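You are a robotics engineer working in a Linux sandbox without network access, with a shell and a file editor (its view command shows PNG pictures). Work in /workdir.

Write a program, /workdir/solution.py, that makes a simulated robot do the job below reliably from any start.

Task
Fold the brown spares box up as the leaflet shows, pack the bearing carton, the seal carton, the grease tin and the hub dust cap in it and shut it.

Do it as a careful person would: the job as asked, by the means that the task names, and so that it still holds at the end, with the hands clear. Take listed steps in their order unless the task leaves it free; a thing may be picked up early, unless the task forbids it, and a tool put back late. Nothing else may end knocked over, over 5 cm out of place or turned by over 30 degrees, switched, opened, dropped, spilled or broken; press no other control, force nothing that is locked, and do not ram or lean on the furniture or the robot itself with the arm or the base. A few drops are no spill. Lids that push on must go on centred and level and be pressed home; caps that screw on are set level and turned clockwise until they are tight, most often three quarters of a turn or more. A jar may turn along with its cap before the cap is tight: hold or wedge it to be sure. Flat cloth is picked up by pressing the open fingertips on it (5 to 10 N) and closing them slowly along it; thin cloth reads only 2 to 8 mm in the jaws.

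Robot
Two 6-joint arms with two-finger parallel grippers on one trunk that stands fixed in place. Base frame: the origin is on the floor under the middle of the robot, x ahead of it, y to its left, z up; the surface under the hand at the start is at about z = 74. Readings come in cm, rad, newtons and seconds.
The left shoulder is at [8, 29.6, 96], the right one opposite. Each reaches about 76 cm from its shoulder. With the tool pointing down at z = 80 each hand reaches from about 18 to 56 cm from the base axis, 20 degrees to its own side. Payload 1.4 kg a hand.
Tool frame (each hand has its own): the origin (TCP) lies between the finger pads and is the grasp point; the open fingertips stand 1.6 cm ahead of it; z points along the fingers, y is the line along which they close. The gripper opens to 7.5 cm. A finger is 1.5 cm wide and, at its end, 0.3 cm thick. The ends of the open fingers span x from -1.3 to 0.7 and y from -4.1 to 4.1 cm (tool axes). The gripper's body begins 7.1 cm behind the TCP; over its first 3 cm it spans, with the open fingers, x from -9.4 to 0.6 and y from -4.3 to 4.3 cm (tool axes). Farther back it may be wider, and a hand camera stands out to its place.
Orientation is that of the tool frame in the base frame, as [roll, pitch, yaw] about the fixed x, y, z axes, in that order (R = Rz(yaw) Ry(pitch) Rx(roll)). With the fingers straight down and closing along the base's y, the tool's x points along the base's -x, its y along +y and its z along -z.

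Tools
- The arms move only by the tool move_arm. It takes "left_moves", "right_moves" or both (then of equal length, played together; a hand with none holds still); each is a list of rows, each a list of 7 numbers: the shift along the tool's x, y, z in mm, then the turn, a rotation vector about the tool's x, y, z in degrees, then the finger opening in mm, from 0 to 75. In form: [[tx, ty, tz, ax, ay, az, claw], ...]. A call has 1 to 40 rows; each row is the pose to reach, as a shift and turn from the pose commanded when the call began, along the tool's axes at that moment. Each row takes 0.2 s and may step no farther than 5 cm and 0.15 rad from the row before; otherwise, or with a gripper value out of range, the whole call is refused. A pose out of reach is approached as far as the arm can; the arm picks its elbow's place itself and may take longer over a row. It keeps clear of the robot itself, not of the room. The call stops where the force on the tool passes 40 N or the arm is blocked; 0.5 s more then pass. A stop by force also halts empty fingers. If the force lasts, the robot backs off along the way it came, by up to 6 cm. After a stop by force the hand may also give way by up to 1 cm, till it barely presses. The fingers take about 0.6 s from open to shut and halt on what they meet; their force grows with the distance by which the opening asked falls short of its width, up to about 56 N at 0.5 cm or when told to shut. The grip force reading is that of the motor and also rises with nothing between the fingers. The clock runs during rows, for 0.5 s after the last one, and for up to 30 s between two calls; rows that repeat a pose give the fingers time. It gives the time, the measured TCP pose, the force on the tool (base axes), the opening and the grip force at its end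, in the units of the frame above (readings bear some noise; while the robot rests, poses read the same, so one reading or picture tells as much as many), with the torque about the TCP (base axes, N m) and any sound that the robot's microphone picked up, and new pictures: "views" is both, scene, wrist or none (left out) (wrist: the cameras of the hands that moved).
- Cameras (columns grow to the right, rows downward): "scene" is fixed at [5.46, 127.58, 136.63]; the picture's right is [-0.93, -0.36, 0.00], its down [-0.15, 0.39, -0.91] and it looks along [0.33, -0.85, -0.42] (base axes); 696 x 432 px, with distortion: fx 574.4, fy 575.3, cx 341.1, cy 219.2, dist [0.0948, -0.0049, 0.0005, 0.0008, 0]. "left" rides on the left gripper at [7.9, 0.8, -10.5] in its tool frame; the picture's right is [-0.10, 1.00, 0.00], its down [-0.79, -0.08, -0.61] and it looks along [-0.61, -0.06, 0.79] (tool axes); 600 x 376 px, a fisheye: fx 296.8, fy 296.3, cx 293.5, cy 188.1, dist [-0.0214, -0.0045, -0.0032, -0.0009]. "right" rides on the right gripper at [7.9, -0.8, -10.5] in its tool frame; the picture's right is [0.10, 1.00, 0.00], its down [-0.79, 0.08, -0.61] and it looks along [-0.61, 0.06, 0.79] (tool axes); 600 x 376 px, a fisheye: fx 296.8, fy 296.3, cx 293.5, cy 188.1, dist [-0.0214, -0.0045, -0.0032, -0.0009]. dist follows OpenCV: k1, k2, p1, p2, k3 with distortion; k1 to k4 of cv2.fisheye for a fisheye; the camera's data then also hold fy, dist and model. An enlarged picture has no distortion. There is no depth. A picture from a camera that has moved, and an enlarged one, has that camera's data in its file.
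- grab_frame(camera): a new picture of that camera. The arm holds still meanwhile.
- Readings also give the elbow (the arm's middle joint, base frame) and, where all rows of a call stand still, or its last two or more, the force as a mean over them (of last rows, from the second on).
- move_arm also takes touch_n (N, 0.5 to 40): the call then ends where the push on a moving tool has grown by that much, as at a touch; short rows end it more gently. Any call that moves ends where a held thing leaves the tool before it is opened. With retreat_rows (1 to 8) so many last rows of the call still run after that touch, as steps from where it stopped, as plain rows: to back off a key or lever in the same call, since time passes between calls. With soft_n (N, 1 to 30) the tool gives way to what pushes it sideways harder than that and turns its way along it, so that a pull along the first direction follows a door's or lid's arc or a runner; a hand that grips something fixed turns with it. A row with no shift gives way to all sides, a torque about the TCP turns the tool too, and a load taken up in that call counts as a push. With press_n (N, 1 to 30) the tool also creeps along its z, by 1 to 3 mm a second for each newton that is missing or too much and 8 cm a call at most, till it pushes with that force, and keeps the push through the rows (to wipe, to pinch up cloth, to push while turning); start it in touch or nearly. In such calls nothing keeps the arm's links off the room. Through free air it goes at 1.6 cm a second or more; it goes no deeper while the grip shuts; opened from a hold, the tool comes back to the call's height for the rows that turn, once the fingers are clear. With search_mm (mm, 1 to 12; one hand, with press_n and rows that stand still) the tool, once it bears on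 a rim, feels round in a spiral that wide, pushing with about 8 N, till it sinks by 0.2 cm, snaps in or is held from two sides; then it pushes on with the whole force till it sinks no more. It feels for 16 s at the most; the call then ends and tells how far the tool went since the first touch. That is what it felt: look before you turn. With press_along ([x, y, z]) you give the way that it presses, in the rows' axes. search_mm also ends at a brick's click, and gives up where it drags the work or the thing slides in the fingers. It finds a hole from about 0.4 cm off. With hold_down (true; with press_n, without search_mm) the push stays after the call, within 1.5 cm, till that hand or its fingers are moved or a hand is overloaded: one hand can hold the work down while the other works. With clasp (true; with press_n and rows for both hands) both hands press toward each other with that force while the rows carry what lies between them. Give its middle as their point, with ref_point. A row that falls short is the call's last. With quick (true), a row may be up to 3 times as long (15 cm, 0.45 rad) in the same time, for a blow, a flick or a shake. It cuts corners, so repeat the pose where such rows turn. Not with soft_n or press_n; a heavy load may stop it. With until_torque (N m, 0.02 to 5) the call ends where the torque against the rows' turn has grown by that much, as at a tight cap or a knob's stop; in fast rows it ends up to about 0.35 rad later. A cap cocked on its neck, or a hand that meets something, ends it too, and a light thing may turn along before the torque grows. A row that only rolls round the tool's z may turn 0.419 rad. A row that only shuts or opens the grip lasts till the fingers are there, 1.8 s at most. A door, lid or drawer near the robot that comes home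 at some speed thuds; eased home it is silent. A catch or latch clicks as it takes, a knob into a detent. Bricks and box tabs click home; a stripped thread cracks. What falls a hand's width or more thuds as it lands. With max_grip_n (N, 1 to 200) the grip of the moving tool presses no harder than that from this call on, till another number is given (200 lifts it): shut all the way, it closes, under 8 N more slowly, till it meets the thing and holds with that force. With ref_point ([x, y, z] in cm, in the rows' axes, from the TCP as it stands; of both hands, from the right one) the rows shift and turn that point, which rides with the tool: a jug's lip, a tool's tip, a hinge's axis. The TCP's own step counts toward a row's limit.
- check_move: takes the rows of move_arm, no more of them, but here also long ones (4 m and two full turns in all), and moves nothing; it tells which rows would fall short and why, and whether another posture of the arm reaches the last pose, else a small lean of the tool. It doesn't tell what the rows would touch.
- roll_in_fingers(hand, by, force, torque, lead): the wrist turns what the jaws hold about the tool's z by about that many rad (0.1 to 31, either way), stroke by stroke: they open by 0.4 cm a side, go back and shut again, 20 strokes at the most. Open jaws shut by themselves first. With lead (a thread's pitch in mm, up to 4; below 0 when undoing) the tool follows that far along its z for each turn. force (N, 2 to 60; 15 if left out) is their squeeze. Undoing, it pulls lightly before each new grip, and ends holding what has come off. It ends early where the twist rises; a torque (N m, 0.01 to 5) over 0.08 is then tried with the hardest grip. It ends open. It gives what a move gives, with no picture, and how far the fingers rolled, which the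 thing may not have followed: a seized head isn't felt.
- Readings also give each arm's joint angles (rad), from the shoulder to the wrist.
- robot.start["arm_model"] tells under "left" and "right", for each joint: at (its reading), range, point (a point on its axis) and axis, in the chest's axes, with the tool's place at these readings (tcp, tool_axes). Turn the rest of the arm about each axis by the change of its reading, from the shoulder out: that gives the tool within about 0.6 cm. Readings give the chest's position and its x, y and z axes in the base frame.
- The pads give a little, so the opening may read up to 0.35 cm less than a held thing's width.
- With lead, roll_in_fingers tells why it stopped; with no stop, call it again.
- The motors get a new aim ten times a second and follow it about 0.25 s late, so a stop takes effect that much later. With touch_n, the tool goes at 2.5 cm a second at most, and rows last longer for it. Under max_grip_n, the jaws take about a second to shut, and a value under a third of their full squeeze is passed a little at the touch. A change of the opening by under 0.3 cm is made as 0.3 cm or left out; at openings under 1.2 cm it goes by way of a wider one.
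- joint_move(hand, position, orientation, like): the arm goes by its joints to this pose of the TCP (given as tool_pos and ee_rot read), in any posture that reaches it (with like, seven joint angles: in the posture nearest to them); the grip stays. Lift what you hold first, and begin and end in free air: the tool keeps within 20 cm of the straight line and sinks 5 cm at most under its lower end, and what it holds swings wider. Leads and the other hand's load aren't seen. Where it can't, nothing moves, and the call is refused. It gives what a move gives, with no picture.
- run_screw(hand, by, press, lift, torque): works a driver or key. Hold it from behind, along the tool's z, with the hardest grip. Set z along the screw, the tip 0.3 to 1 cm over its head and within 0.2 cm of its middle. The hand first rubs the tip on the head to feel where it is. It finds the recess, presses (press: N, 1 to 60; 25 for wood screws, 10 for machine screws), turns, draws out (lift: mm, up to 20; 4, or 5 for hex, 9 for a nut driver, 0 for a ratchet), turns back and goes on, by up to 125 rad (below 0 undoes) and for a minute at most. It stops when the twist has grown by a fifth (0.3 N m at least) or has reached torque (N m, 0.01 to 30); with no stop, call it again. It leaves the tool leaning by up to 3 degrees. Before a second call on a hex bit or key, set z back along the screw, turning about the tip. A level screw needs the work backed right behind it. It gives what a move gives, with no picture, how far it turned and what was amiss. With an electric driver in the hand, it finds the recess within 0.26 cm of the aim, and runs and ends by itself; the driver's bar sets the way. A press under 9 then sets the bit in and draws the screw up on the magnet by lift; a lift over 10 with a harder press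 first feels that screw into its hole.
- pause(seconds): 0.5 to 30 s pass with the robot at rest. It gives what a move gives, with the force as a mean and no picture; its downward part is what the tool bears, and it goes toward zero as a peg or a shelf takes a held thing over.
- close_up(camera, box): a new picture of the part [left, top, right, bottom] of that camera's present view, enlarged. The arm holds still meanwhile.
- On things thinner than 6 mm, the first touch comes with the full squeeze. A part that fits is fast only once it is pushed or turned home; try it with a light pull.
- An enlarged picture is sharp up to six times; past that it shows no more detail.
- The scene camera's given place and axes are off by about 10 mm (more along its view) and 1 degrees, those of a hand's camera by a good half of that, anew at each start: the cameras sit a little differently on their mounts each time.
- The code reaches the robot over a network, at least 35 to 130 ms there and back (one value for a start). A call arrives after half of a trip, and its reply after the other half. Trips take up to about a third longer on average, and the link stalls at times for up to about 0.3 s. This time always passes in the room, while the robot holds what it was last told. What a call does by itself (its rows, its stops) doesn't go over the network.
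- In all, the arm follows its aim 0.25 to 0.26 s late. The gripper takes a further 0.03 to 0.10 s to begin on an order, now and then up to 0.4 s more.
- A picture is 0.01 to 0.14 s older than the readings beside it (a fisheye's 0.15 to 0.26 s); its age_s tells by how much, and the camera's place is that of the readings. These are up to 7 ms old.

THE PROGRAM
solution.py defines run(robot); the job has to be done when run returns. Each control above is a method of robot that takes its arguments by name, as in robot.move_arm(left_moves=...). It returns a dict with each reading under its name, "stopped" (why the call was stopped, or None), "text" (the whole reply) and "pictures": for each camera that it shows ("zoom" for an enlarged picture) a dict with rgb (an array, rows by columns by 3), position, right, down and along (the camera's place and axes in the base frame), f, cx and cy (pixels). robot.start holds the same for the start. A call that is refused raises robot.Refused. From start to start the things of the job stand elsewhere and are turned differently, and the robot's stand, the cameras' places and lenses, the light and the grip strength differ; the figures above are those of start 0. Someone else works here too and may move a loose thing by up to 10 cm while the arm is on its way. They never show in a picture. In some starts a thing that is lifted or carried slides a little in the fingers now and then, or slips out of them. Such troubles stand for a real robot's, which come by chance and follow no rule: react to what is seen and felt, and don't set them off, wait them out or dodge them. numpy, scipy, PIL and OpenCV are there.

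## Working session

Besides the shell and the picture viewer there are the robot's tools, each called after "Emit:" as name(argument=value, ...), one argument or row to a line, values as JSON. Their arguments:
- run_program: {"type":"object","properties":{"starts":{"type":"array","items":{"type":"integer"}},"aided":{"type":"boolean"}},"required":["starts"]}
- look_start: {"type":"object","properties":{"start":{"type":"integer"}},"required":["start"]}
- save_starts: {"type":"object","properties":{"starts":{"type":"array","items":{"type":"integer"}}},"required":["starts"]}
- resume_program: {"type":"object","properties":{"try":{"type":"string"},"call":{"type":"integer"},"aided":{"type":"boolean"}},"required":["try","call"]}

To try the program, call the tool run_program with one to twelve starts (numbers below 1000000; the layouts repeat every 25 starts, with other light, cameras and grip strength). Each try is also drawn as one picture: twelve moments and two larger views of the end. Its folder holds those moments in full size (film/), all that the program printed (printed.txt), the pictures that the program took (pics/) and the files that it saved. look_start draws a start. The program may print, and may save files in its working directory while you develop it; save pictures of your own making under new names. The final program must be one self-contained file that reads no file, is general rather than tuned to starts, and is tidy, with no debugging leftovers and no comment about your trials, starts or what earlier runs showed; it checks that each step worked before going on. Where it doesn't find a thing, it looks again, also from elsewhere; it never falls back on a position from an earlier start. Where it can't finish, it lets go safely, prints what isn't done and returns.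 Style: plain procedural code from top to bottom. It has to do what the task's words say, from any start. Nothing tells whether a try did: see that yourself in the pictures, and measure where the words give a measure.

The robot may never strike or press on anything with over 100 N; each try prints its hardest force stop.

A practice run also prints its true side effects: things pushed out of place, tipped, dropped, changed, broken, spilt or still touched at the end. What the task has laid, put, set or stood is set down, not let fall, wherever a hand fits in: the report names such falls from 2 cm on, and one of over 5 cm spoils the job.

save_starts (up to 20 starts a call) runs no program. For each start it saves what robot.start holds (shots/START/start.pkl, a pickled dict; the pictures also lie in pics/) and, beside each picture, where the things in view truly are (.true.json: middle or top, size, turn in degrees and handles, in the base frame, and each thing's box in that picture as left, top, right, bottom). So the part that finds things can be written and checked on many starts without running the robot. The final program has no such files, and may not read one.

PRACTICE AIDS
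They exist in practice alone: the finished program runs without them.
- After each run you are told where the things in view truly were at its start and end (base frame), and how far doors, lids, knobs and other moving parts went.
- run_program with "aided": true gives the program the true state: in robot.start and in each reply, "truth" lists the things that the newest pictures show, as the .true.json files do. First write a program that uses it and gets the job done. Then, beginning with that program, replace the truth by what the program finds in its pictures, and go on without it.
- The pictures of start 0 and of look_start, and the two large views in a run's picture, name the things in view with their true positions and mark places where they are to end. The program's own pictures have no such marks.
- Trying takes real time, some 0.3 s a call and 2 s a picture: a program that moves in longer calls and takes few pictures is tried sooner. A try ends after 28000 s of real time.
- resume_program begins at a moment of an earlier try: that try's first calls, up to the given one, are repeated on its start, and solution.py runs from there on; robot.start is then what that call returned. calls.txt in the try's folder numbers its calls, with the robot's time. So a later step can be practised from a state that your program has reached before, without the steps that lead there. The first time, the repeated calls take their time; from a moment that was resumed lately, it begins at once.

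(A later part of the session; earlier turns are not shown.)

```bash
cd /workdir && cat src/b_see.py
```

```text
# ---------------------------------------------------------------- the box as hinged panels

def box_panels():
    """Each panel's parent, the middle of its crease, the way out from the crease, its length and its corners, all flat."""
    def both(half):
        return half + [(-x, y) for x, y in half[::-1]]

    rows = [("floor", None, (0, 0), Y, both([(8.65, -9.15), (8.65, 9.15)])),
            ("front wall", "floor", (0, -9.15), -Y, both([(8.8, -14.47), (8.8, -9.15)])),
            ("wall top", "front wall", (0, -14.47), -Y, both([(8.36, -15.13), (8.8, -14.47)])),
            ("inner wall", "wall top", (0, -15.13), -Y, both([(3.0, -20.24), (3.2, -20.54), (6.33, -20.54), (6.53, -20.24),
                                                              (8.09, -20.24), (8.36, -15.13)])),
            ("back wall", "floor", (0, 9.15), Y, both([(8.63, 9.15), (8.63, 14.46)])),
            ("lid", "back wall", (0, 14.46), Y, both([(8.24, 14.46), (8.24, 31.75)])),
            ("lid flap", "lid", (0, 31.75), Y, both([(7.77, 31.75), (6.57, 36.3)]))]
    for side, s in (("near", 1), ("far", -1)):
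        ear = [(9, 8.82), (13.77, 8.82), (13.77, 12.83), (12.77, 14.8), (9, 14.8)]
        wing = [(8.17, 15.14), (9, 15.34), (10, 15.93), (10.9, 16.97), (12.7, 20.13), (12.7, 29.43), (8.17, 31.02)]
        for name, parent, crease, out, corners in [
                ("side", "floor", (8.65, 0), X, [(8.65, -8.82), (13.95, -8.82), (13.95, 8.82), (8.65, 8.82)]),
                ("front ear", side + " side", (11.4, -8.82), -Y, [(x, -y) for x, y in ear[::-1]]),
                ("back ear", side + " side", (11.4, 8.82), Y, ear), ("lid wing", "lid", (8.17, 24.8), X, wing)]:
            rows.append((f"{side} {name}", parent, (s * crease[0], crease[1]), out * [s, 1, 1],
                         [(s * x, y) for x, y in corners[::s]]))
    panels = {}
    for name, parent, crease, out, corners in rows:
        crease, corners = np.r_[crease, 0.15], np.c_[corners, np.full(len(corners), 0.15)]
        length = {"wall top": 5.77, "inner wall": 5.11}.get(name, np.max((corners - crease) @ out))
        outline = corners[:, :2].astype(np.float32)
        grid = product(*(np.arange(low, high, 1.2) for low, high in zip(outline.min(0), outline.max(0))))
        dots = [(x, y, 0.15) for x, y in grid if cv2.pointPolygonTest(outline, (float(x), float(y)), False) > 0]
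        for a, b in zip(corners, np.roll(corners, 1, 0)):
            dots += list(np.linspace(a, b, int(np.linalg.norm(b - a)) + 1, endpoint=False))
        panels[name] = dict(parent=parent, crease=crease, out=out, axis=np.cross(out, Z), length=length, corners=corners,
                            dots=np.array(dots), slab=np.vstack([corners - 0.15 * Z, corners + 0.15 * Z]))
    return panels


PANELS = box_panels()
BOX = {}
PARTS = {"bearing carton": dict(width=5.4, height=2.0, square=True), "seal carton": dict(width=5.6, height=1.8, square=True),
         "grease tin": dict(width=5.0, height=2.1, square=False), "hub dust cap": dict(width=5.0, height=2.2, square=False)}


def box_frame(place=None):
    return on_table(*(BOX["place"] if place is None else place)) @ np.diag([BOX["mirror"], 1, 1, 1])


def from_box(way):
    return box_frame()[:3, :3] @ way


def panel_frames(angles):
    """What carries each panel from its flat place to its folded place, in the box frame."""
    frames = {None: np.eye(4)}
    for name, panel in PANELS.items():
        rotation = turn(panel["axis"] * np.radians(angles[name]))
        frames[name] = frames[panel["parent"]] @ pose(panel["crease"] - rotation @ panel["crease"], rotation)
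    return frames


def part_corners(name, place):
    part = PARTS[name]
    turns = np.radians(np.arange(45, 360, 90) if part["square"] else np.arange(0, 360, 15))
    rim = part["width"] / (2 ** 0.5 if part["square"] else 2) * np.c_[np.cos(turns), np.sin(turns), 0 * turns]
    return carry(on_table(*place), np.vstack([rim, rim + part["height"] * Z]))


def obstacles():
    """Points on everything that stands on the table, in the base frame."""
    points = [[(200, 0, 0)]]
    if "place" in BOX:
        frames = panel_frames(BOX["angles"])
        points += [carry(box_frame() @ frames[name], panel["dots"]) for name, panel in PANELS.items()]
    for name, part in PARTS.items():
        if "place" in part and name != STATE.get("taking"):
            top = np.split(part_corners(name, part["place"]), 2)[1]
            points += [np.linspace(top, np.roll(top, shift, 0), 6).reshape(-1, 3) for shift in (1, len(top) // 2)]
    return np.vstack(points)


# ---------------------------------------------------------------- cameras

def camera_pose(picture):
    u, _, v = np.linalg.svd(np.array([picture["right"], picture["down"], picture["along"]], float).T)
    return pose(picture["position"], u @ v)


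def project(picture, camera, points):
    local = (np.asarray(points, float) - camera[:3, 3]) @ camera[:3, :3]
    k = picture.get("dist")
    if picture.get("model") == "fisheye":
        radius = np.hypot(local[..., 0], local[..., 1]) + 1e-9
        angle = np.arctan2(radius, local[..., 2])
        a = np.minimum(angle, 1.1) ** 2
        x, y = (local[..., i] * angle * (1 + a * (k[0] + a * (k[1] + a * (k[2] + a * k[3])))) / radius for i in (0, 1))
    else:
        x, y = (local[..., i] / np.maximum(local[..., 2], 1e-3) for i in (0, 1))
        if k is not None and len(k):
            a = np.minimum(x * x + y * y, 2)
            gain = 1 + a * (k[0] + a * (k[1] + a * k[4]))
            x, y = x * gain + 2 * k[2] * x * y + k[3] * (a + 2 * x * x), y * gain + k[2] * (a + 2 * y * y) + 2 * k[3] * x * y
    return np.stack([picture["f"] * x + picture["cx"], picture.get("fy", picture["f"]) * y + picture["cy"]], -1)


def camera_now(hand):
    if hand == "scene": return STATE["scene"]  # dev
    return tool_now(hand) @ ARM[hand]["mount"]


def snap(hand):
    """A new picture from a hand's camera, with the camera's best known pose."""
    return dict(call("grab_frame", camera=hand)["pictures"][hand], camera=camera_now(hand))


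def enlarge(hand, points):
    """An enlarged picture of the part of a camera's view that holds the points."""
    whole = STATE["robot"].start["pictures"][hand]
    height, width = whole["rgb"].shape[:2]
    pixels = project(whole, camera_now(hand), points)
    low = np.clip(pixels.min(0), 0, [width - 40, height - 40])
    high = np.clip(pixels.max(0), low + 40, [width, height])
    picture = call("close_up", camera=hand, box=[*map(int, low), *map(int, high)])["pictures"]["zoom"]
    return dict(picture, camera=camera_now(hand))


def top_view(picture, xs, ys, z):
    """The picture as laid on the level plane at height z, indexed by x and y; black where it doesn't reach."""
    grid = np.stack([*np.meshgrid(xs, ys, indexing="ij"), np.full((len(xs), len(ys)), z)], -1)
    pixels = project(picture, picture["camera"], grid).astype(np.float32)
    return cv2.remap(picture["rgb"], pixels[..., 0], pixels[..., 1], cv2.INTER_LINEAR)


def card_and_table(rgb):
    r, g, b = np.moveaxis(rgb.astype(np.float32), -1, 0)
    card = (r > 1.18 * b) & (g > 1.06 * b) & (r > 1.04 * g) & (r < 1.6 * g) & (r > 50)
    return card, (b > 1.12 * r) & (b > 40)


# ---------------------------------------------------------------- the flat blank and the calibration of the arms

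HALF_OUTLINE = np.array([
    (0, -20.24), (3.0, -20.24), (3.2, -20.54), (6.33, -20.54), (6.53, -20.24), (8.09, -20.24), (8.36, -15.13),
    (8.8, -14.6), (9, -14.8), (12.77, -14.8), (13.77, -12.83), (13.77, -8.82), (13.95, -8.82), (13.95, 8.82),
    (13.77, 8.82), (13.77, 12.83), (12.77, 14.8), (9, 14.8), (9, 15.34), (10, 15.93), (10.9, 16.97), (12.7, 20.13),
    (12.7, 29.43), (8.25, 31.02), (8.24, 31.75), (7.77, 31.75), (6.57, 36.3), (0, 36.3)])
OUTLINE = np.vstack([HALF_OUTLINE, HALF_OUTLINE[::-1] * [-1, 1]])


def outline_samples():
    points, normals = [], []
    for a, b in zip(OUTLINE, OUTLINE[1:]):
        for distance in np.arange(0.4, np.linalg.norm(b - a) - 0.3, 0.5):
            along = unit(b - a)
            x, y = a + distance * along
            if not (8.9 < abs(x) < 10.5 and 14 < y < 17):
                points.append([x, y, 0.3])
                normals.append([along[1], -along[0], 0])
    return np.array(points), np.array(normals)


def outline_edges(picture, camera, reach):
    """Where the card meets the table, within reach pixels of the outline; camera is in the box frame."""
    warmth = gaussian_filter(picture["rgb"][..., 0].astype(np.float32) - picture["rgb"][..., 2], 0.7)
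    points, normals = outline_samples()
    points[np.sum((camera[:3, 3] - points) * normals, 1) > 0, 2] = 0.17
    pixels = project(picture, camera, points)
    along = project(picture, camera, points + 0.05 * np.cross(Z, normals)) - pixels
    across = along[:, ::-1] * [1, -1] / (np.linalg.norm(along, axis=1)[:, None] + 1e-9)
    across *= np.sign(np.sum((project(picture, camera, points + 0.05 * normals) - pixels) * across, 1))[:, None]
    offsets = np.arange(-reach - 3, reach + 3.01, 0.5)
    scan = pixels[:, None] + across[:, None] * offsets[:, None]
    value = map_coordinates(warmth, [scan[..., 1], scan[..., 0]], order=1, cval=np.nan)
    drop = np.nan_to_num(np.where((value[:, :-12] > 15) & (value[:, 12:] < -10), value[:, 4:-8] - value[:, 8:-4], 0))
    best = np.clip(drop.argmax(1), 1, drop.shape[1] - 2)
    before, peak, after = (drop[np.arange(len(best)), best + i] for i in (-1, 0, 1))
    found = (peak > 18) & (peak >= before) & (peak >= after)
    offset = offsets[best + 6] + 0.25 * (before - after) / np.minimum(before - 2 * peak + after, -1e-6)
    return points[found], (pixels + across * offset[:, None])[found], across[found]


def fit_camera(picture, guess, reaches=(40, 30, 20, 10, 5, 3, 2)):
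    """The camera's pose in the box frame from the flat blank's outline, its covariance and the edges that fit."""
    six = np.zeros(6)
    for reach in reaches:
        points, pixels, across = outline_edges(picture, guess @ nudge(six), reach)

        def misses(six):
            return np.r_[np.sum((project(picture, guess @ nudge(six), points) - pixels) * across, 1),
                         0.2 * six[:3], 4 * six[3:]]

        fit = least_squares(misses, six, loss="cauchy", f_scale=max(reach / 5, 0.5))
        six = fit.x
    return guess @ nudge(six), 0.6 * np.linalg.inv(fit.jac.T @ fit.jac), int(np.sum(np.abs(fit.fun[:-6]) < 0.8))


def search_blank(picture):
    """The camera's pose in the box frame, with no guess of where the blank lies, and the edges that fit."""
    xs, ys = np.arange(-15, 110, 0.8), np.arange(-85, 85, 0.8)
    card, table = card_and_table(top_view(picture, xs, ys, TABLE + 0.3))
    seen = card.astype(np.float32) - table
    hits = []
    for yaw in range(0, 360, 4):
        shape = np.zeros((91, 91), np.uint8)
        corners = (OUTLINE - [0, 8]) @ about(Z, yaw)[:2, :2].T / 0.8 + 45
        cv2.fillPoly(shape, [np.round(corners[:, ::-1]).astype(np.int32)], 1)
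        score = cv2.matchTemplate(seen, 2 * shape.astype(np.float32) - cv2.dilate(shape, np.ones((9, 9))), cv2.TM_CCORR)
        i, j = np.unravel_index(score.argmax(), score.shape)
        hits.append((score.max(), yaw, on_table(xs[i + 45], ys[j + 45], yaw) @ pose(-8 * Y)))
    best = max(hits, key=lambda hit: hit[0])
    turned = max((hit for hit in hits if abs(wrap(hit[1] - best[1])) > 150), key=lambda hit: hit[0])
    fits = [fit_camera(picture, inverse(hit[2]) @ picture["camera"]) for hit in (best, turned)]
    return max(fits, key=lambda fit: fit[2])


def find_fingertips(hand):
    """Correct the camera's place on the hand by where the open fingertips show against the card."""
    mount, half = ARM[hand]["mount"], opening(hand) / 2 + 0.156
    tips = np.array([[0.55, -half, 1.43], [0.55, half, 1.43]])
    picture = enlarge(hand, carry(tool_now(hand), [tip + [dx, dy, 0] for tip in tips for dx in (-3, 3) for dy in (-2, 2)]))
    red = gaussian_filter(picture["rgb"][..., 0].astype(np.float32), 1.0)
    scale, seen = picture["f"] / 14, []
    card = card_and_table(cv2.blur(picture["rgb"], (5, 5)))[0]
    _, labels = cv2.connectedComponents(cv2.morphologyEx((~card).astype(np.uint8), cv2.MORPH_OPEN, np.ones((7, 7))))
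    for column, row in project(picture, mount, tips):
        left, top = max(int(column - 2.2 * scale), 0), max(int(row - 2.2 * scale), 0)
        part = labels[top:int(row + 2.2 * scale), left:int(column + 2.2 * scale)]
        rows, columns = np.nonzero(part == np.bincount(part[-1], minlength=2)[1:].argmax() + 1)
        if len(rows) < 200 or rows.min() < 0.4 * scale:
            return False
        left, top = left + int(columns[rows.argmin()] - 0.4 * scale), top + int(rows.min() - 0.3 * scale)
        part = red[top:top + int(0.9 * scale), max(left, 0):left + int(0.9 * scale)]
        dark, bright = np.percentile(part, 5), np.median(part[:int(0.2 * scale)])
        rows, columns = np.nonzero(part < (dark + bright) / 2)
        if bright < 1.4 * dark or left < 0 or rows.min() < 2:
            return False
        end = rows < rows.min() + 0.2 * scale
        seen.append([left + columns[end].mean(), top + rows[end].mean()])
    fit = least_squares(lambda six: np.r_[(project(picture, mount @ nudge(six), tips) - seen).ravel() / 0.5,
                                          six[:3] / 0.8, six[3:] / 0.008], np.zeros(6))
    if fit.cost < 15:
        ARM[hand]["mount"] = mount @ nudge(fit.x)
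        for view in STATE["views"]:
            view["age"] = 0
        adjust()
    return fit.cost < 15


def adjust():
    """Fit the errors of both arms and the blank's places to all views of the flat blank."""
    views, places = STATE["views"], STATE["places"]
    size = np.r_[ERROR_SIZE, ERROR_SIZE, np.tile([30.0, 30.0, 60.0], len(places))]
    values = np.r_[ARM["left"]["errors"], ARM["right"]["errors"], np.ravel(places)]
    mean = np.r_[np.zeros(60), np.ravel(places)]

    def miss(view, values):
        hand, first = view["hand"], 30 * HANDS.index(view["hand"])
        camera = true_tool(hand, view["q"], view["lean"], values[first:first + 30]) @ ARM[hand]["mount"]
        off = inverse(on_table(*values[60:].reshape(-1, 3)[view["place"]]) @ view["camera"]) @ camera
        return view["weight"] @ np.r_[off[:3, 3], turn_vector(off[:3, :3])]

    for _ in range(3):
        normal, pull = np.diag(size ** -2), (mean - values) / size ** 2
        for view in views:
            first, now = 30 * HANDS.index(view["hand"]), miss(view, values)
            if "slope" not in view or view["age"] < 6:
                view["slope"] = np.zeros((6, 33))
                view["free"] = np.r_[first:first + 30, 60 + 3 * view["place"] + np.arange(3)]
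                for k, index in enumerate(view["free"]):
                    view["slope"][:, k] = (miss(view, values + 1e-5 * (np.arange(len(values)) == index)) - now) / 1e-5
            view["age"] += 1
            view["miss"] = np.linalg.norm(now)
            trust = 1 / (1 + (view["miss"] / 5) ** 2) if view["age"] > 2 else 1
            normal[np.ix_(view["free"], view["free"])] += trust * view["slope"].T @ view["slope"]
            pull[view["free"]] -= trust * view["slope"].T @ now
        values = values + np.linalg.solve(normal, pull)
    ARM["left"]["errors"], ARM["right"]["errors"] = values[:30], values[30:60]
    places[:] = values[60:].reshape(-1, 3).tolist()
    BOX["place"] = np.array(places[-1])
    for hand in HANDS:
        ARM[hand]["aim"] = true_tool(hand, ARM[hand]["q"], 0)


def sight_blank(hand):
    """Add a view of the flat blank to the calibration. A blank that has moved gets a new place."""
    picture, places = snap(hand), STATE["places"]
    known = sum(view["hand"] == hand for view in STATE["views"])
    camera, spread, edges = fit_camera(picture, inverse(box_frame()) @ picture["camera"]) if places else (None, None, 0)
    if edges < 110:
        camera, spread, edges = max((camera, spread, edges), search_blank(picture), key=lambda fit: fit[2])
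    if edges < 70:
        return False
    frame = picture["camera"] @ inverse(camera)
    if not places or (known >= 3 and gap(frame, box_frame())[0] > 2.0):
        places.append([frame[0, 3], frame[1, 3], np.degrees(np.arctan2(frame[1, 0], frame[0, 0]))])
    spread = spread + np.diag(np.r_[[0.05] * 3, [0.0015] * 3] ** 2)
    STATE["views"].append(dict(hand=hand, q=read_joints(hand), lean=read_lean(hand), camera=camera, age=0,
                               place=len(places) - 1, weight=np.linalg.cholesky(np.linalg.inv(spread)).T))
    adjust()
    return True


def learn_friction(hand):
    arm = ARM[hand]
    lag = (joint_angles(hand, arm["command"]) - read_joints(hand)) * arm["lean"]
    arm["lags"].append(np.where(np.abs(arm["lean"]) == 1, lag, arm["friction"]))
    arm["friction"] = np.clip(0.92 * np.median(arm["lags"], 0), 0.002, 0.04)


def calibrate():
    """Look at the flat blank from several postures of each arm, and at the fingertips."""
    STATE.update(views=[], places=[])
    STATE["scene"] = camera_pose(STATE["robot"].start["pictures"]["scene"])  # dev
    BOX.update(angles=dict.fromkeys(PANELS, 0.0), mirror=1)
    for hand in HANDS:
        ARM[hand]["mount"] = inverse(read_tool(hand)) @ camera_pose(STATE["robot"].start["pictures"][hand])
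        ARM[hand]["lags"] = [ARM[hand]["friction"]]
    for hand in HANDS:
        swing(hand, rest_pose(hand), 75)
    postures = [((32, 10, 99), 0, 0, 35), ((36, 2, 90), 10, 0, 0), ((42, 12, 88), 15, 20, 75),
                ((40, -4, 87), 25, -20, -60), ((30, 4, 86), 0, -25, 20), ((44, 4, 88), 35, 25, -20),
                ((40, 14, 86), 5, -15, -70), ((36, -6, 88), 20, 10, 85)]
    for hand in HANDS:
        s = SIDE[hand]
        for (x, y, z), lean_out, lean_side, roll in postures:
            swing(hand, hand_pose(hand, [x, y * s, z], lean_out, lean_side * s, roll * s), rest=2)
            learn_friction(hand)
            sight_blank(hand)
        if sum(view["hand"] == hand for view in STATE["views"]) < 5:
            raise Failed("the flat box was not found")
        for y in (1, 23, 4, 20):
            spot = carry(box_frame(), y * Y)
            away = spot - [6, 30 * s, TABLE]
            lean_out = np.clip(3 * (np.linalg.norm(away) - 42), 0, 45)
            tip = spot + 5 * (np.cos(np.radians(lean_out + 30)) * Z - np.sin(np.radians(lean_out + 30)) * unit(away))
            goal = hand_pose(hand, tip + 1.5 * Z, lean_out)
            if slack(solve(hand, goal)) > 0.03:
                swing(hand, raised(goal, 4))
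                go({hand: [goal]}, rest=2)
                found = find_fingertips(hand)
                sight_blank(hand)
                go({hand: [raised(goal, 5)]})
                if found:
                    break
        else:
            raise Failed(f"the {hand} fingertips were not seen")
        swing(hand, rest_pose(hand))
    BOX["mirror"] = 1 if np.cos(np.radians(BOX["place"][2])) < 0 else -1
    BOX["hands"] = HANDS[::BOX["mirror"]]
```

```bash
cd /workdir && cat src/c_find.py
```

```text
# ---------------------------------------------------------------- following the box while it is folded

PLAIN = dict(f=300.0, cx=400.0, cy=230.0)


def plain_view(hand):
    """A new picture with straight lines kept straight, and which of its pixels show the room rather than the fingers."""
    picture, arm = snap(hand), ARM[hand]
    if "unwarp" not in arm:
        rays = np.stack([*np.meshgrid(np.arange(800) - PLAIN["cx"], np.arange(460) - PLAIN["cy"]), np.full((460, 800), PLAIN["f"])], -1)
        arm["unwarp"] = project(picture, np.eye(4), rays).astype(np.float32)
    free = cv2.remap(np.ones(picture["rgb"].shape[:2], np.uint8), arm["unwarp"], None, cv2.INTER_NEAREST)
    for finger in np.split(finger_balls(opening(hand)), 2):
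        points = [ball[:3] + ball[3] * way for ball in finger for way in (X, Y, Z, -X, -Y, -Z)]
        cv2.fillConvexPoly(free, cv2.convexHull(project(PLAIN, arm["mount"], points).astype(np.int32)), 0)
    return dict(PLAIN, rgb=cv2.remap(picture["rgb"], arm["unwarp"], None, cv2.INTER_LINEAR), free=cv2.erode(free, np.ones((5, 5))),
                camera=picture["camera"])


def ramp(value, low, high):
    return np.clip((value - low) / (high - low), 0, 1)


def box_view(hand):
    """A plain view with +1 where it shows card and -1 where it shows the table."""
    view = plain_view(hand)
    r, g, b = np.moveaxis(cv2.blur(view["rgb"].astype(np.float32), (3, 3)), -1, 0)
    warmth = (r - b) / (r + b + 20)
    view["signs"] = (ramp(warmth, 0.05, 0.13) * (r < 1.9 * g) - ramp(-warmth, 0.02, 0.08)) * view["free"]
    return view


def cover(signs, outlines):
    """The sum of the signs under convex outlines (pixels), and the number of pixels there."""
    mask = np.zeros(signs.shape, np.uint8)
    for outline in outlines:
        cv2.fillConvexPoly(mask, cv2.convexHull((16 * np.clip(outline, -3000, 3000)).astype(np.int32)), 1, shift=4)
    area = cv2.countNonZero(mask)
    return cv2.mean(signs, mask)[0] * area, area


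def box_cover(views, place, angles, key="signs"):
    frames, frame = panel_frames(angles), box_frame(place)
    slabs = [carry(frame @ frames[name], panel["slab"]) for name, panel in PANELS.items()]
    cuts = np.cumsum([len(slab) for slab in slabs])[:-1]
    return sum(cover(view[key], np.split(project(view, view["camera"], np.vstack(slabs)), cuts))[0] for view in views)


def climb(score, best, steps, rounds):
    """Raise a score by trying steps along each number, halving the steps in each round."""
    best, steps = np.array(best, float), np.diag(steps)
    value = score(best)
    for _ in range(rounds):
        before = None
        while before is None or np.any(before != best):
            before = best
            for step in [*steps, *-steps, None]:
                trial = 2 * best - before if step is None else best + step
                new = score(trial)
                if new > value:
                    best, value = trial, new
        steps = steps / 2
    return best, value


def fit_box(views, names=()):
    """The box's place and the angles of the named panels that match its outline in the views best."""
    frame, known = on_table(*BOX["place"]), np.array([BOX["angles"][name] for name in names])

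    def state(values):
        middle = carry(frame, [values[0], values[1] + 6, 0])
        yaw = BOX["place"][2] + values[2]
        return np.r_[(middle - about(Z, yaw) @ (6 * Y))[:2], yaw], {**BOX["angles"], **dict(zip(names, values[3:]))}

    def score(values):
        return box_cover(views, *state(values)) - 2 * np.abs(values[3:] - known).sum() - 15 * np.abs(values[:3]).sum()

    values = climb(lambda place: score(np.r_[place, known]), np.zeros(3), (3, 3, 8), 4)[0]
    values = np.r_[values, known]
    for i in [*range(3, len(values))] * 2:
        values = max([values] + [np.r_[values[:i], angle, values[i + 1:]] for angle in range(-18, 110, 6)], key=score)
    return state(climb(score, values, (0.4, 0.4, 1.2) + (4,) * len(names), 4)[0])


def viewpoint(hand, target, height):
    """A free pose from which a hand's camera sees a point at a slant, above its fingers."""
    things = cKDTree(obstacles())
    for distance, turned in product((26, 20, 14, 8, 2), (0, -25, 25)):
        heading = about(Z, bearing(hand, target) + turned * SIDE[hand])
        rotation = heading @ about(Y, 20 - np.degrees(np.arctan2(distance, height))) @ DOWN
        tool = pose(target + height * Z - distance * heading @ X, rotation) @ pose(-ARM[hand]["mount"][:3, 3])
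        q = solve(hand, tool)
        if slack(q) > 0.1 and clearance(hand, q, 7.5, things)[0] > 2:
            return tool
    return rest_pose(hand)


def look(*names):
    """Look at the box with both hands' cameras; update its place and the angles of the named panels."""
    for height in (30, 38, 24):
        views = []
        for hand in sorted(HANDS, key=lambda hand: ARM[hand]["aim"][2, 3]):
            swing(hand, viewpoint(hand, carry(box_frame(), (0, 6, 3)), height), rest=2)
            views.append(box_view(hand))
        place, angles = fit_box(views, names)
        seen = box_cover([dict(view, free=view["free"].astype(np.float32)) for view in views], place, angles, "free")
        share = box_cover(views, place, angles) / max(seen, 1)
        judge(views, names, place, angles, share)  # dev
        if seen > 20000 and share > 0.7:
            BOX.update(place=place, angles=angles)
            return
    raise Failed("the box was not found")


def check_box(hand):
    """Make sure by one picture that the box still lies where it was seen."""
    view = box_view(hand)
    place, angles = fit_box([view])
    gain = box_cover([view], place, angles) - box_cover([view], BOX["place"], angles)
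    print(f"    check {hand} {np.round(place - BOX['place'], 1)} gain {gain:.0f}")  # dev
    if gain > 3000 and np.linalg.norm((place - BOX["place"]) * (1, 1, 0.3)) > 1.2:
        raise Failed("the box has moved")


# ---------------------------------------------------------------- finding the parts

def part_maps(view, xs, ys):
    """On a level grid: where the view reaches, what is neither table nor card, and how much it looks like each part."""
    rgb = cv2.GaussianBlur(top_view(view, xs, ys, TABLE + 1.5).astype(np.float32), (0, 0), 0.7)
    free = top_view(dict(view, rgb=view["free"].astype(np.float32)), xs, ys, TABLE + 1.5) > 0.99
    r, g, b = np.moveaxis(rgb, -1, 0)
    light = r + g + b + 30
    tone = np.stack([(r - b) / light, (2 * g - r - b) / light, 0.12 * np.log(light)], -1)
    card, table = card_and_table(rgb)
    table &= free
    usual = np.median(tone[table], 0) if table.any() else np.zeros(3)
    coarse = (int(np.ptp(ys) / 1.5), int(np.ptp(xs) / 1.5))
    ground = median_filter(cv2.resize(np.where(table[..., None], tone, usual), coarse, interpolation=cv2.INTER_AREA), (11, 11, 1))
    warm, green, bright = np.moveaxis(tone - cv2.resize(ground, (len(ys), len(xs))), -1, 0)
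    thing = ramp(np.sqrt(warm ** 2 + green ** 2 + np.maximum(bright, 0) ** 2), 0.025, 0.05)
    thing *= 1 - cv2.dilate(cv2.morphologyEx(card.astype(np.uint8), cv2.MORPH_OPEN, np.ones((5, 5))), np.ones((3, 3)))
    colours = dict(zip(PARTS, [ramp(-tone[..., 1], 0.08, 0.16) * (r > b), ramp(-warm, 0.04, 0.1), ramp(green, 0.08, 0.2)]))
    colours["hub dust cap"] = 0.3 * ramp(bright, 0.02, 0.06) - sum(colours.values())
    return free.astype(np.float32), thing * free, {name: colour * free for name, colour in colours.items()}


def blob_scores(maps, step):
    """For each part, how much each place looks like it: a patch of its size and colour with bare ground round it."""
    radius = np.hypot(*np.meshgrid(*[np.arange(-int(7 / step), int(7 / step) + 1) * step] * 2))

    def mean(layers, where):
        kernel = (where / where.sum()).astype(np.float32)
        weight, total = (cv2.filter2D(sum(layer).astype(np.float32), -1, kernel, borderType=cv2.BORDER_CONSTANT)
                         for layer in ([free for free, _, _ in maps], layers))
        return total / np.maximum(weight, 0.8)

    things = [thing for _, thing, _ in maps]
    patch = mean(things, radius < 2.4) - mean(things, (radius > 4.8) & (radius < 6.5))
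    return {name: patch + np.minimum(2 * mean([colours[name] for _, _, colours in maps], radius < 3.2), 0.5) for name in PARTS}


def survey():
    """Look over the table from several places and note where the parts that are not yet packed lie."""
    xs, ys, maps = np.arange(14, 90, 0.4), np.arange(-76, 76, 0.4), []
    for hand in HANDS:
        to_rest(OTHER[hand])
        for (x, y), lean, roll in (((36, 16), 22, 0), ((26, 24), -8, -20), ((30, 44), 0, 20), ((40, 40), 25, 0)):
            swing(hand, hand_pose(hand, [x, y * SIDE[hand], 101], lean, 0, roll * SIDE[hand]), 75, rest=2)
            maps.append(part_maps(plain_view(hand), xs, ys))
    to_rest(HANDS[-1])
    scores, grid = blob_scores(maps, 0.4), np.stack(np.meshgrid(xs, ys, indexing="ij"), -1)
    busy = sum(thing for _, thing, _ in maps) / np.maximum(sum(free for free, _, _ in maps), 1)
    STATE["busy"] = cKDTree(np.vstack([grid[busy > 0.6], (200, 0)]))
    for name, score in scores.items():
        if not PARTS[name].get("packed"):
            best = np.unravel_index(score.argmax(), score.shape)
            print(f"  survey {name} {grid[best].round(1)} {score[best]:.2f} next {score[np.linalg.norm(grid - grid[best], axis=-1) > 5].max():.2f}")  # dev
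            if score[best] < 0.6:
                raise Failed(f"the {name} was not found")
            PARTS[name]["place"] = np.r_[grid[best], 0]
        for other in scores.values():
            other[np.linalg.norm(grid - PARTS[name]["place"][:2], axis=-1) < 4.5] = 0


def sight_part(name, hand):
    """Measure a part's place in one picture from close by; it may have been moved a little."""
    view, part, step = plain_view(hand), PARTS[name], 0.15
    xs, ys = (np.arange(-16, 16, step) + part["place"][i] for i in (0, 1))
    maps, grid = part_maps(view, xs, ys), np.stack(np.meshgrid(xs, ys, indexing="ij"), -1)
    score = blob_scores([maps], step)[name] - 0.01 * np.linalg.norm(grid - part["place"][:2], axis=-1)
    signs, eye = (2 * maps[1] - maps[0]).astype(np.float32), view["camera"][:3, 3]

    def covered(place):
        rays = part_corners(name, place) - eye
        spots = eye + rays * (TABLE + 1.5 - eye[2]) / rays[:, 2:]
        return cover(signs, [(spots[:, 1::-1] - (ys[0], xs[0])) / step])

    best = np.unravel_index(score.argmax(), score.shape)
    place, value = max((climb(lambda place: covered(place)[0], np.r_[grid[best], yaw], (0.6, 0.6, 10), 4)
                        for yaw in ((0, 30, 60) if part["square"] else (0,))), key=lambda fit: fit[1])
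    judge_part(name, view, place, score[best], value / max(covered(place)[1], 1))  # dev
    if score[best] < 0.6 or value < 0.3 * covered(place)[1]:
        return False
    part["place"] = place
    return True
```

```bash
cd /workdir && cat src/d_fold.py
```

```text
# ---------------------------------------------------------------- hand poses in the box frame

def aim_at(at, along, camera, point=(0, 0, 1.6)):
    """Pose of a tool that points along a way, its camera to one side and its point at a place (all box frame)."""
    z = unit(along)
    x = unit(camera - np.dot(camera, z) * z)
    return box_frame() @ pose(at, np.column_stack([x, BOX["mirror"] * np.cross(z, x), z])) @ pose(-np.asarray(point, float))


def slant(toward, degrees):
    """A way that leans from straight down toward a level way."""
    return np.sin(np.radians(degrees)) * unit(toward) - np.cos(np.radians(degrees)) * Z


def astride(way, at, tilt, point=(0, 0, 1.6)):
    """Pose of jaws that close across a crease, the fingers tilted outward over it and leaning along it."""
    along = slant(way["out"], tilt) * np.cos(np.radians(way["lean"])) + way["toward"] * np.sin(np.radians(way["lean"]))
    return aim_at(at + way["shift"] * way["toward"], along, -way["toward"], point)


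def inner_tip(way, width):
    """The middle of the rounded end of the finger that is on the floor panel's side, in the tool frame."""
    side = -np.sign(astride(way, 0 * Z, 0)[:3, 1] @ from_box(way["out"]))
    return np.array([0.5 * np.sign(way["lean"]), side * (width / 2 + 0.16), 1.44])


def outer_tip(way, width):
    return inner_tip(way, width) * [1, -1, 1]


def on_panel(name, angle, inside):
    """The point so far inside the free edge of a panel that is folded by the angle."""
    panel, angles = PANELS[name], dict.fromkeys(PANELS, 0.0)
    angles[name] = angle
    return carry(panel_frames(angles)[name], panel["crease"] + (panel["length"] - inside) * panel["out"])


def box_dots(skip=()):
    frames = panel_frames(BOX["angles"])
    return np.vstack([carry(box_frame() @ frames[name], panel["dots"]) for name, panel in PANELS.items() if name not in skip])


def room(hand, tool, dots):
    """How well a pose suits an arm: the least of its margins to joint ends, the robot's body, the table and the dots."""
    q = joint_angles(hand, tool @ ARM[hand]["warp"])
    balls = np.vstack([HAND_BALLS, (-8.4, 0, -5.2, 1.5)])
    link = about(Z, -SIDE[hand] * np.degrees(q[0])) @ about(Y, np.degrees(sum(q[1:4]))) @ Z
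    centres = np.vstack([carry(tool, balls[:, :3]), carry(tool, [-4.4, 0, -16.63]) - 7.4 * link])
    radii = np.r_[balls[:, 3], 3.5]
    body = np.hypot(np.maximum(centres[:, 0] - BODY_FRONT, 0), np.maximum(centres[:, 2] - BODY_TOP, 0)) - radii
    things = cdist(centres, dots).min(1) - radii
    return min(25 * (slack(q) - 0.05), body.min() - 2, 5 * (np.min(centres[:, 2] - radii) - TABLE - 0.4), 4 * (things.min() - 0.4))


def best_way(name, spots, places, leans, lean_cost):
    """The hand, its side, lean and place along a crease that leave the most room at the spots (point, tilt)."""
    out, best = PANELS[name]["out"], dict(margin=-99)
    shifts = [box_frame(place) @ inverse(box_frame()) for place in places]
    dots = [carry(shift, box_dots(skip=(name, "inner wall"))) for shift in shifts]
    aside = 4 if name.endswith("side") else 2
    for hand, toward, lean, shift in product(HANDS, (np.cross(out, Z), np.cross(Z, out)), leans, (0, aside, -aside)):
        way = dict(hand=hand, out=out, toward=toward, lean=lean, shift=shift)
        cost, margin = lean_cost * abs(lean) + 0.1 * abs(shift), 6
        for (at, tilt), i in product(spots, range(len(places))):
            if margin - cost > best["margin"]:
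                margin = min(margin, room(hand, shifts[i] @ astride(way, at, tilt), dots[i]))
        if margin - cost > best["margin"]:
            best = dict(way, margin=margin - cost)
    show(name, best)  # dev
    return best


def come_over(way, tool, grip):
    """Send the other hand to its rest, bring this one to a pose over the box and see that the box is still there."""
    if way.get("margin", 0) < -4:
        raise Failed("the panel is out of reach")
    to_rest(OTHER[way["hand"]])
    swing(way["hand"], tool, grip, rest=2)
    check_box(way["hand"])


def expect_card(hand):
    if not 0.08 < opening(hand) < 0.6:
        raise Failed(f"the {hand} hand missed the card")


def hold_down(hand, at, force, along, camera, check=False):
    """Press the shut fingertips on a point of the box and leave them there."""
    tool = aim_at(np.asarray(at, float), along, camera)
    swing(hand, raised(tool, 8), 0, rest=2)
    if check:
        check_box(hand)
    go({hand: [raised(tool, 1)]})
    go({hand: [tool] + [(tool, 0, -share * force * Z) for share in (0.3, 0.6, 1)]}, speed=4)


def let_go(hand):
    tool = ARM[hand]["aim"]
    go({hand: [(tool, 0, 0 * Z), raised(tool, 8)]})


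# ---------------------------------------------------------------- sliding the box to where the hands reach a step best

def change_to(station):
    """The slide and turn that bring the box to a station, which is given for a lid that lies to the right."""
    x, y, yaw = station
    change = np.array([x, y, yaw] if BOX["mirror"] > 0 else [x, -y, 180 - yaw]) - BOX["place"]
    return np.r_[change[:2], wrap(change[2])]


def is_at(station):
    change = change_to(station)
    return np.linalg.norm(change[:2]) < 2 and abs(change[2]) < 4.5


def slide_flat(change):
    """Press a fingertip on each end of the flat blank and slide it along the table."""
    spots = [[(0, -17.7), (11.4, -12), (-11.4, -12), (0, -11.8)], [(0, 34), (-10.4, 26), (10.4, 26), (0, 28), (0, 20)]]
    dots, paths = box_dots(), {}
    for share in (1, 0.7, 0.4):
        places, paths = [BOX["place"] + part * change for part in np.linspace(0, share, 7)], {}
        for hand, choices in zip(BOX["hands"], spots):
            for spot in choices:
                tips = [carry(box_frame(place), (*spot, 0.3)) for place in places]
                path = [hand_pose(hand, tip, np.clip(2.5 * (span(hand, tip) - 40), 0, 40)) for tip in tips]
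                if hand not in paths and min(room(hand, tool, dots) for tool in path) > 1:
                    paths[hand] = path
                    print("  slide", hand, spot, share)  # dev
        if len(paths) == 2:
            break
    else:
        raise Failed("the flat box is out of reach")
    to_rest(HANDS[1])
    for hand, path in paths.items():
        swing(hand, raised(path[0], 4), 0)
    go({hand: [raised(path[0], 1), path[0], (path[0], 0, -8 * Z)] for hand, path in paths.items()}, speed=4)
    for hand, path in paths.items():
        ways = np.gradient([tool[:3, 3] for tool in path], axis=0)
        paths[hand] = [(tool, 0, 3.5 * way / (np.linalg.norm(way) + 0.1) - 8 * Z) for tool, way in zip(path, ways)]
    go(paths, speed=6, rest=2)
    go({hand: [(path[-1][0], 0, 0 * Z), raised(path[-1][0], 5)] for hand, path in paths.items()})
    BOX["place"] = BOX["place"] + 0.85 * share * change


def slide_to(station):
    """Slide the box to a station: by a side wall, once one stands."""
    change = change_to(station)
    handles = [name for name in ("near side", "far side") if BOX["angles"][name] > 55]
    if not handles:
        return slide_flat(change)
    places, ways = [BOX["place"] + share * change for share in np.linspace(0, 1, 9)], []
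    for name in handles:
        at, tilt = on_panel(name, BOX["angles"][name], 2), BOX["angles"][name] - 90
        ways.append(dict(best_way(name, [(at, tilt), (at + 5 * Z, tilt)], places[::4], (0, 15, -15, 30), 0.04), at=at, tilt=tilt))
    way = max(ways, key=lambda way: way["margin"])
    hand, tool = way["hand"], astride(way, way["at"], way["tilt"])
    come_over(way, raised(backed(tool, 3.5), 2), 35)
    go({hand: [backed(tool, 3.5), tool, (tool, 0)]}, speed=6, rest=2, max_grip_n=200)
    expect_card(hand)
    path = [box_frame(place) @ inverse(box_frame()) @ tool for place in places]
    BOX["place"] = places[-1]
    go({hand: [raised(tool, 0.15) for tool in path] + path[-1:]}, speed=9, rest=2)
    go({hand: [(path[-1], 30), backed(path[-1], 5)]})


# ---------------------------------------------------------------- folding a panel whose neighbour lies on the table

def springs_to(most):
    """The angle at which a crease stays after it was bent to the angle most."""
    return max(0.6 * most - 10, most - 65)


def pinch_up(name):
    """Press one fingertip on the neighbour, close the other on the panel's edge and tilt the hand, which lifts the edge."""
    length, edge, start = PANELS[name]["length"], on_panel(name, 0, 0), on_panel(name, 0, 3.5)
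    way = best_way(name, [(on_panel(name, 57, length / 2), 57), (start + 5 * Z, -5), (start, -5)], [BOX["place"]], (0, 10, -10, 20), 0.1)
    hand, inward, width, shut = way["hand"], -from_box(way["out"]), min(length + 1.4, 6.9), 10 * length - 7
    wide = width + 0.6

    def at(height, tilt, width, inside):
        return astride(way, edge - (inside + 0.16) * way["out"] + height * Z, tilt, inner_tip(way, width))

    come_over(way, at(8, -5, wide, width), 10 * wide)
    ARM[hand]["touch"] = inner_tip(way, 3)
    go({hand: [at(1.2, -5, wide, width)]})
    go({hand: [at(0.5, -4.5, wide, width)] + [(at(0.4, -3.5, wide, width), 10 * wide, -push * Z) for push in (6, 13, 19, 23, 26)]},
       speed=3, rest=1)
    go({hand: [(at(0.4, -3.5, width, width), shut)]}, speed=30, rest=5, max_grip_n=20)
    for tilt, press, push, rest in ((3, 26, 7, 0), (11, 26, 7, 0), (20, 26, 5, 3), (40, 20, 1, 0), (57, 14, 0, 1), (30, 12, 0, 0)):
        width = opening(hand)
        ARM[hand]["touch"] = inner_tip(way, width)
        go({hand: [(at(0.3, tilt, width, width + 0.008 * min(tilt, 44)), shut, push * inward - press * Z)]}, speed=4, rest=rest)
        if tilt == 57: tell("pinched", hand)  # dev
        if opening(hand) < shut / 10 + 0.08:
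            break
    width = opening(hand)
    go({hand: [(at(0.3, tilt, width, width + 0.3), 10 * width + 2, -8 * Z), (at(0.3, tilt, width + 1.5, width + 0.3), 10 * width + 15),
               (at(0.4, tilt, width + 1.5, width + 0.3), 10 * width + 15, 0 * Z), at(4.5, 10, width + 1.5, width + 0.3)]}, speed=6)
    ARM[hand]["touch"] = 1.6 * Z


def face_grip(name, way, angle):
    """Pose that holds a panel by its faces at an angle; below 68 degrees the jaws scissor it."""
    tilt = max(angle - 90, -22)
    across = 2.0 * np.sin(np.radians(90 + tilt - angle))
    return astride(way, on_panel(name, angle, 2.0) + across / 2 * slant(way["out"], 90 + tilt), tilt)


def grip_and_bend(name, way, most):
    """Take a lifted panel by its faces and bend it to the angle most."""
    hand, begin, press = way["hand"], BOX["angles"][name], -6 * Z
    tool, width = face_grip(name, way, begin), 20 * np.sin(np.radians(max(68 - begin, 0)))
    come_over(way, raised(backed(tool, 2.5), 3), width + 16)
    go({hand: [backed(tool, 2.5), tool]}, speed=5, rest=1)
    go({hand: [(tool, width + 3), (tool, 0, press / 2)]}, speed=4, rest=1, max_grip_n=20)
    go({hand: [(face_grip(name, way, angle), 0, press) for angle in np.linspace(begin, max(begin, 68), 7)[1:]]}, speed=4, max_grip_n=200)
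    expect_card(hand)
    go({hand: [face_grip(name, way, angle) for angle in np.linspace(max(begin, 68), most, 10)[1:]]}, speed=7, rest=3)


def crease(name, force):
    """Bend a lifted panel right over and bear down on it, so that it springs back only to upright."""
    most, last, begin = 150, 93, BOX["angles"][name]
    first = (on_panel(name, begin, 1.2), max(begin - 90, -22))
    spots = [(on_panel(name, most, 2), most - 90), (first[0] + 4 * Z, first[1]), first, (on_panel(name, 105, 2), 15)]
    way = best_way(name, spots, [BOX["place"]], (0, 15, -15, 30), 0.04)
    hand, inward = way["hand"], -from_box(way["out"])
    grip_and_bend(name, way, most)
    tool = face_grip(name, way, most)
    go({hand: [(tool, 0, 6 * inward - 15 * Z), (tool, 0, 7 * inward - force * Z)]}, speed=5, rest=25)
    tell("hard", hand)  # dev
    go({hand: [(tool, 0, -6 * Z)]})
    tool = face_grip(name, way, last)
    go({hand: [face_grip(name, way, angle) for angle in np.linspace(most, last, 6)[1:]] + [(tool, 0, 0 * Z), (tool, 35), tool, backed(tool, 4)]})
    BOX["angles"][name] = 88


# ---------------------------------------------------------------- the ears

def ear_grip(name, angle, flip):
    """Pose that holds an ear by its faces from above, the camera toward the ear's end (flip 1) or its crease (-1)."""
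    panel = PANELS[name]
    frame = panel_frames({**BOX["angles"], name: angle, panel["parent"]: 87})[name]
    up = PANELS[panel["parent"]]["out"]
    at = carry(frame, panel["crease"] + (3.8 + 0.5 * flip) * panel["out"] + 0.8 * up)
    return aim_at(at, frame[:3, :3] @ -up, flip * frame[:3, :3] @ panel["out"])


def turn_ear(name, hand, most):
    """Roll an ear inward as far as the wrist allows, at most to the angle most."""
    begin, dots, best = BOX["angles"][name], box_dots(), (0, 0)
    for flip in (1, -1):
        for angle in np.linspace(begin, most, 24):
            tool = ear_grip(name, angle, flip)
            if min(room(hand, tool, dots), room(hand, raised(tool, 3), dots)) < 0.5:
                break
            best = max(best, (angle, flip))
    most, flip = best
    print("  ear", name, hand, flip, round(most))  # dev
    if most < 125:
        raise Failed(f"the {name} is out of reach")
    tool = ear_grip(name, begin, flip)
    swing(hand, raised(tool, 6), 32, rest=0)
    go({hand: [backed(tool, 2.5), tool, (tool, 0)]}, speed=6, rest=2, max_grip_n=200)
    expect_card(hand)
    go({hand: [ear_grip(name, angle, flip) for angle in np.linspace(begin, most, 16)[1:]]}, speed=9, rest=3)
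    BOX["angles"][name] = springs_to(most) - 7
    last = springs_to(most)
    tool = ear_grip(name, last, flip)
    go({hand: [ear_grip(name, angle, flip) for angle in np.linspace(most, last, 7)[1:]] + [(tool, 24), tool, backed(tool, 5)]}, speed=9)


def turn_ears(names, hand):
    """Turn ears in with one hand while the other holds the end of the box that is on its own side."""
    holder = OTHER[hand]
    at = np.array([0, -11 if holder == BOX["hands"][0] else 29, 0.3])
    to_rest(hand)
    hold_down(holder, at, 10, slant(-at[1] * Y, 20), carry(inverse(box_frame()), [6, 30 * SIDE[holder], TABLE]) - at, check=True)
    for name in names:
        turn_ear(name, hand, 160 if "back" in name else 152)
    let_go(holder)


# ---------------------------------------------------------------- the front wall

def front_way(shift):
    return dict(hand=BOX["hands"][0], out=-Y, toward=-X, lean=0, shift=shift)


def hold_floor():
    hold_down(BOX["hands"][1], (1.5, 2.5, 0.3), 22, slant(-Y, 30), X)


def raise_front():
    """Bend the inner wall over, then pull the front wall upright by it."""
    way = front_way(0)
    hand = way["hand"]

    def grip(front, total):
        frame = panel_frames({**BOX["angles"], "front wall": front, "wall top": 0, "inner wall": total - front})["inner wall"]
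        return astride(way, carry(frame, [0, -18.24, 0.15]), total - 90)

    grip_and_bend("inner wall", way, 120)
    go({hand: [(grip(0, total), 0, 0 * Z) for total in (110, 100)]})
    BOX["angles"]["inner wall"] = 100
    hold_floor()
    for low, high, push in ((0, 30, 4 * Z), (30, 88, 4 * from_box(Y) + 4 * Z)):
        go({hand: [(grip(front, 100 + front / 22), 0, push) for front in np.linspace(low, high, 7)[1:]]}, speed=6, rest=1)
    tell("front up", hand)  # dev
    tool = grip(55, 112)
    go({hand: [(grip(77, 107), 0, 0 * Z), grip(66, 109), tool, (tool, 45), tool, backed(tool, 4.5)]})
    BOX["angles"].update({"front wall": 40, "inner wall": 56})
    let_go(OTHER[hand])


def roll_over():
    """Push the front wall upright with one finger, roll the inner wall down with the other and press till the tabs click."""
    way, inward = front_way(-4), from_box(Y)
    hand = way["hand"]

    def at(y, z, tilt, width, push=0, down=0, lean=0):
        tool = astride(dict(way, lean=lean), np.array([0, y - 9.15, z]), tilt, outer_tip(way, width))
        return tool, 10 * width, push * inward - down * Z

    def rolled(angle, push, down):
        cos, sin = np.cos(np.radians(angle)), np.sin(np.radians(angle))
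        outer = np.array([-0.56, 3.0])
        across = np.array([-0.52 - 3.2 * cos + 0.31 * sin, 6.11 + 3.2 * sin + 0.31 * cos]) - outer
        return at(*outer, -np.degrees(np.arctan2(across[1], across[0])), np.linalg.norm(across) - 0.32, push, down)

    to_rest(OTHER[hand])
    swing(hand, at(-9, 13, -35, 5)[0], 50, rest=2)
    check_box(hand)
    hold_floor()
    go({hand: [at(-11, 9, -45, 5), at(-10, 3.2, -52, 5), at(-6, 3.2, -52, 5, 1), at(-3, 3.2, -52, 5, 1, 1)]})
    go({hand: [rolled(160, 1, 2)] + [rolled(angle, 0, 5 if angle < 200 else 8) for angle in range(170, 230, 10)]}, speed=4, rest=2)
    go({hand: [at(-0.4, 2.7, -5, 2.2, 1, 8)]}, speed=3, rest=1)
    go({hand: [(at(-0.3, 2.6, 0, 0.96)[0], 0, -8 * Z)]}, speed=3, rest=4, max_grip_n=200)
    tell("pinched", hand)  # dev
    STATE["clicks"] = 0
    if opening(hand) < 1.3:
        tool = at(-0.3, 1.3, 0, 0.96, lean=-18)[0]
        go({hand: [(at(-0.3, 1.8, 0, 0.96, lean=-10)[0], 13, -3 * Z)]}, speed=4, rest=1)
        ARM[hand]["touch"] = np.array([-8.5, 0, -6.1])
        go({hand: [(tool, 13, -force * Z) for force in (8, 18, 25)]}, speed=3, rest=2)
        for grip in (7.5, 7, 6, 0, 0):
            if STATE["clicks"] < 2:
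                go({hand: [(tool, grip)]}, speed=30, rest=5)
                go({hand: [(tool, 13)]}, speed=30, rest=5)
                tell(f"cycle {grip}", hand)  # dev
        go({hand: [(tool, 13, 0 * Z)]}, speed=5)
        ARM[hand]["touch"] = 1.6 * Z
    tool = ARM[hand]["aim"]
    go({hand: [(tool, 30, 0 * Z), raised(tool, 9)]})
    if STATE["clicks"]:
        BOX["angles"].update({"front wall": 90, "wall top": 86, "inner wall": 94, "near front ear": 90, "far front ear": 90})
    let_go(OTHER[hand])


# ---------------------------------------------------------------- the back wall and the lid

def raise_lid():
    """Take the flap and by it fold the lid's crease, then the back wall's, then the flap's own."""
    holder, hand = BOX["hands"]
    way = dict(hand=hand, out=Y, toward=-X, lean=38, shift=0)

    def grip(back, lid, flap, pull=0):
        frames = panel_frames({**BOX["angles"], "back wall": back, "lid": lid, "lid flap": flap})
        tool = astride(way, carry(frames["lid flap"], [0, 34.3, 0.15]), back + lid + flap - 90)
        return tool, 0, pull * from_box(frames["lid"][:3, 1])

    grip_and_bend("lid flap", way, 68)
    go({hand: [grip(0, 0, 68)]})
    BOX["angles"]["lid flap"] = 68
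    hold_down(holder, (0, 11.5, 0.3), 15, slant(Y, 20), about(Z, 300) @ X)
    go({hand: [(grip(0, lid, 70 - lid)[0], 0, 2 * Z) for lid in (10, 20, 30, 40, 55)]}, speed=6, rest=1)
    go({hand: [grip(0, 40, 30), grip(0, 22, 48)]}, speed=6)
    BOX["angles"].update({"lid": 22, "lid flap": 48})
    let_go(holder)
    hold_down(holder, (-2.5, -2, 0.3), 22, [0.21, 0.53, -1], about(Z, 240) @ X)
    go({hand: [grip(0, 35, 35), grip(0, 50, 20), grip(20, 50, 0, 5), grip(45, 42, -15, 4), grip(70, 32, -15, 5), grip(88, 25, -15, 6)]},
       speed=6, rest=2)
    go({hand: [grip(65, 22, -5), grip(45, 18, 15), grip(33, 14, 40), grip(33, 14, 70), grip(33, 14, 105)]}, rest=2)
    tool = grip(36, 18, 55)[0]
    go({hand: [tool, (tool, 35), tool, backed(tool, 5)]})
    BOX["angles"].update({"back wall": 24, "lid": 23, "lid flap": 51})
    let_go(holder)


def shut_lid():
    """One hand pushes the back wall and the lid over and backs them; the other tucks the flap in and presses the lid home."""
    front, rear = BOX["hands"]
    forward, way = -from_box(Y), dict(out=Y, toward=-X, lean=0, shift=0)
    leaning = dict(way, lean=25)

    def behind(y, z, tilt, width=0, push=0):
        return astride(leaning, np.array([0, y, z]), tilt, inner_tip(leaning, width)), 10 * width, push * forward

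    def backing(y, tilt, push):
        return astride(leaning, np.array([0, y, 3.4]), tilt, outer_tip(leaning, 7.3)), 73, push * forward

    def fork(lid, flap, push=0):
        frames = panel_frames({**BOX["angles"], "back wall": 90, "lid": lid, "lid flap": flap})
        lower = carry(frames["lid flap"], [0, 34.75, -0.16])
        across = carry(frames["lid"], [0, 30.25, -0.16]) - lower
        width = np.linalg.norm(across) - 0.32
        tool = astride(way, lower, np.degrees(np.arctan2(across[2], across[1])), inner_tip(way, width))
        return tool, 10 * width, push * from_box(frames["lid flap"][:3, 2])

    def on_top(z, tilt, width, down):
        return astride(way, np.array([0, -6.3, z]), tilt, outer_tip(way, width)), 10 * width, -down * Z

    stop = astride(way, np.array([0, -9.6, 3.5]), 55)
    come_over(dict(hand=front), raised(backed(stop, 4), 5), 0)
    swing(rear, behind(33, 11, -52)[0], 0)
    go({front: [backed(stop, 3), stop], rear: [behind(28, 7.5, -66), behind(19, 7.5, -70)]})
    go({front: [stop, (stop, 0, -1.5 * forward)], rear: [behind(14, 8.5, -68, 0, 2), behind(9.2, 10, -68, 0, 2)]}, speed=6, rest=1)
    go({rear: [backing(12, -68, 1), backing(9.6, -66, 2), backing(9.5, -44, 2)]}, speed=4, rest=1)
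    tell("backed")  # dev
    flap = min(BOX["angles"]["lid flap"], 52)
    go({front: [(backed(stop, 6), 40, 0 * Z), raised(backed(stop, 6), 11), raised(fork(54, flap)[0], 3)]})
    steps = ((63, flap, 0), (65, 78, 2.5), (69, 98, 4.5), (71, 104, 5), (78, 103, 4.5))
    go({front: [fork(*step) for step in steps], rear: [backing(9.5, -44, 1 + 0.6 * step[2]) for step in steps]}, speed=3, rest=1)
    tell("tucked", front)  # dev
    go({front: [on_top(8.9, 20, 3.2, 1), on_top(7, 0, 2.3, 3), on_top(5.8, 0, 2.3, 8)], rear: [backing(9.5, -44, 1)]}, speed=4, rest=3)
    go({front: [on_top(6, 0, 2.3, 0), on_top(22, 0, 2.3, 0)], rear: [behind(7, 10, -44, 7.3), behind(14, 17, -44, 7.3)]})
    BOX["angles"].update({"back wall": 89, "lid": 90, "lid flap": 88})
```

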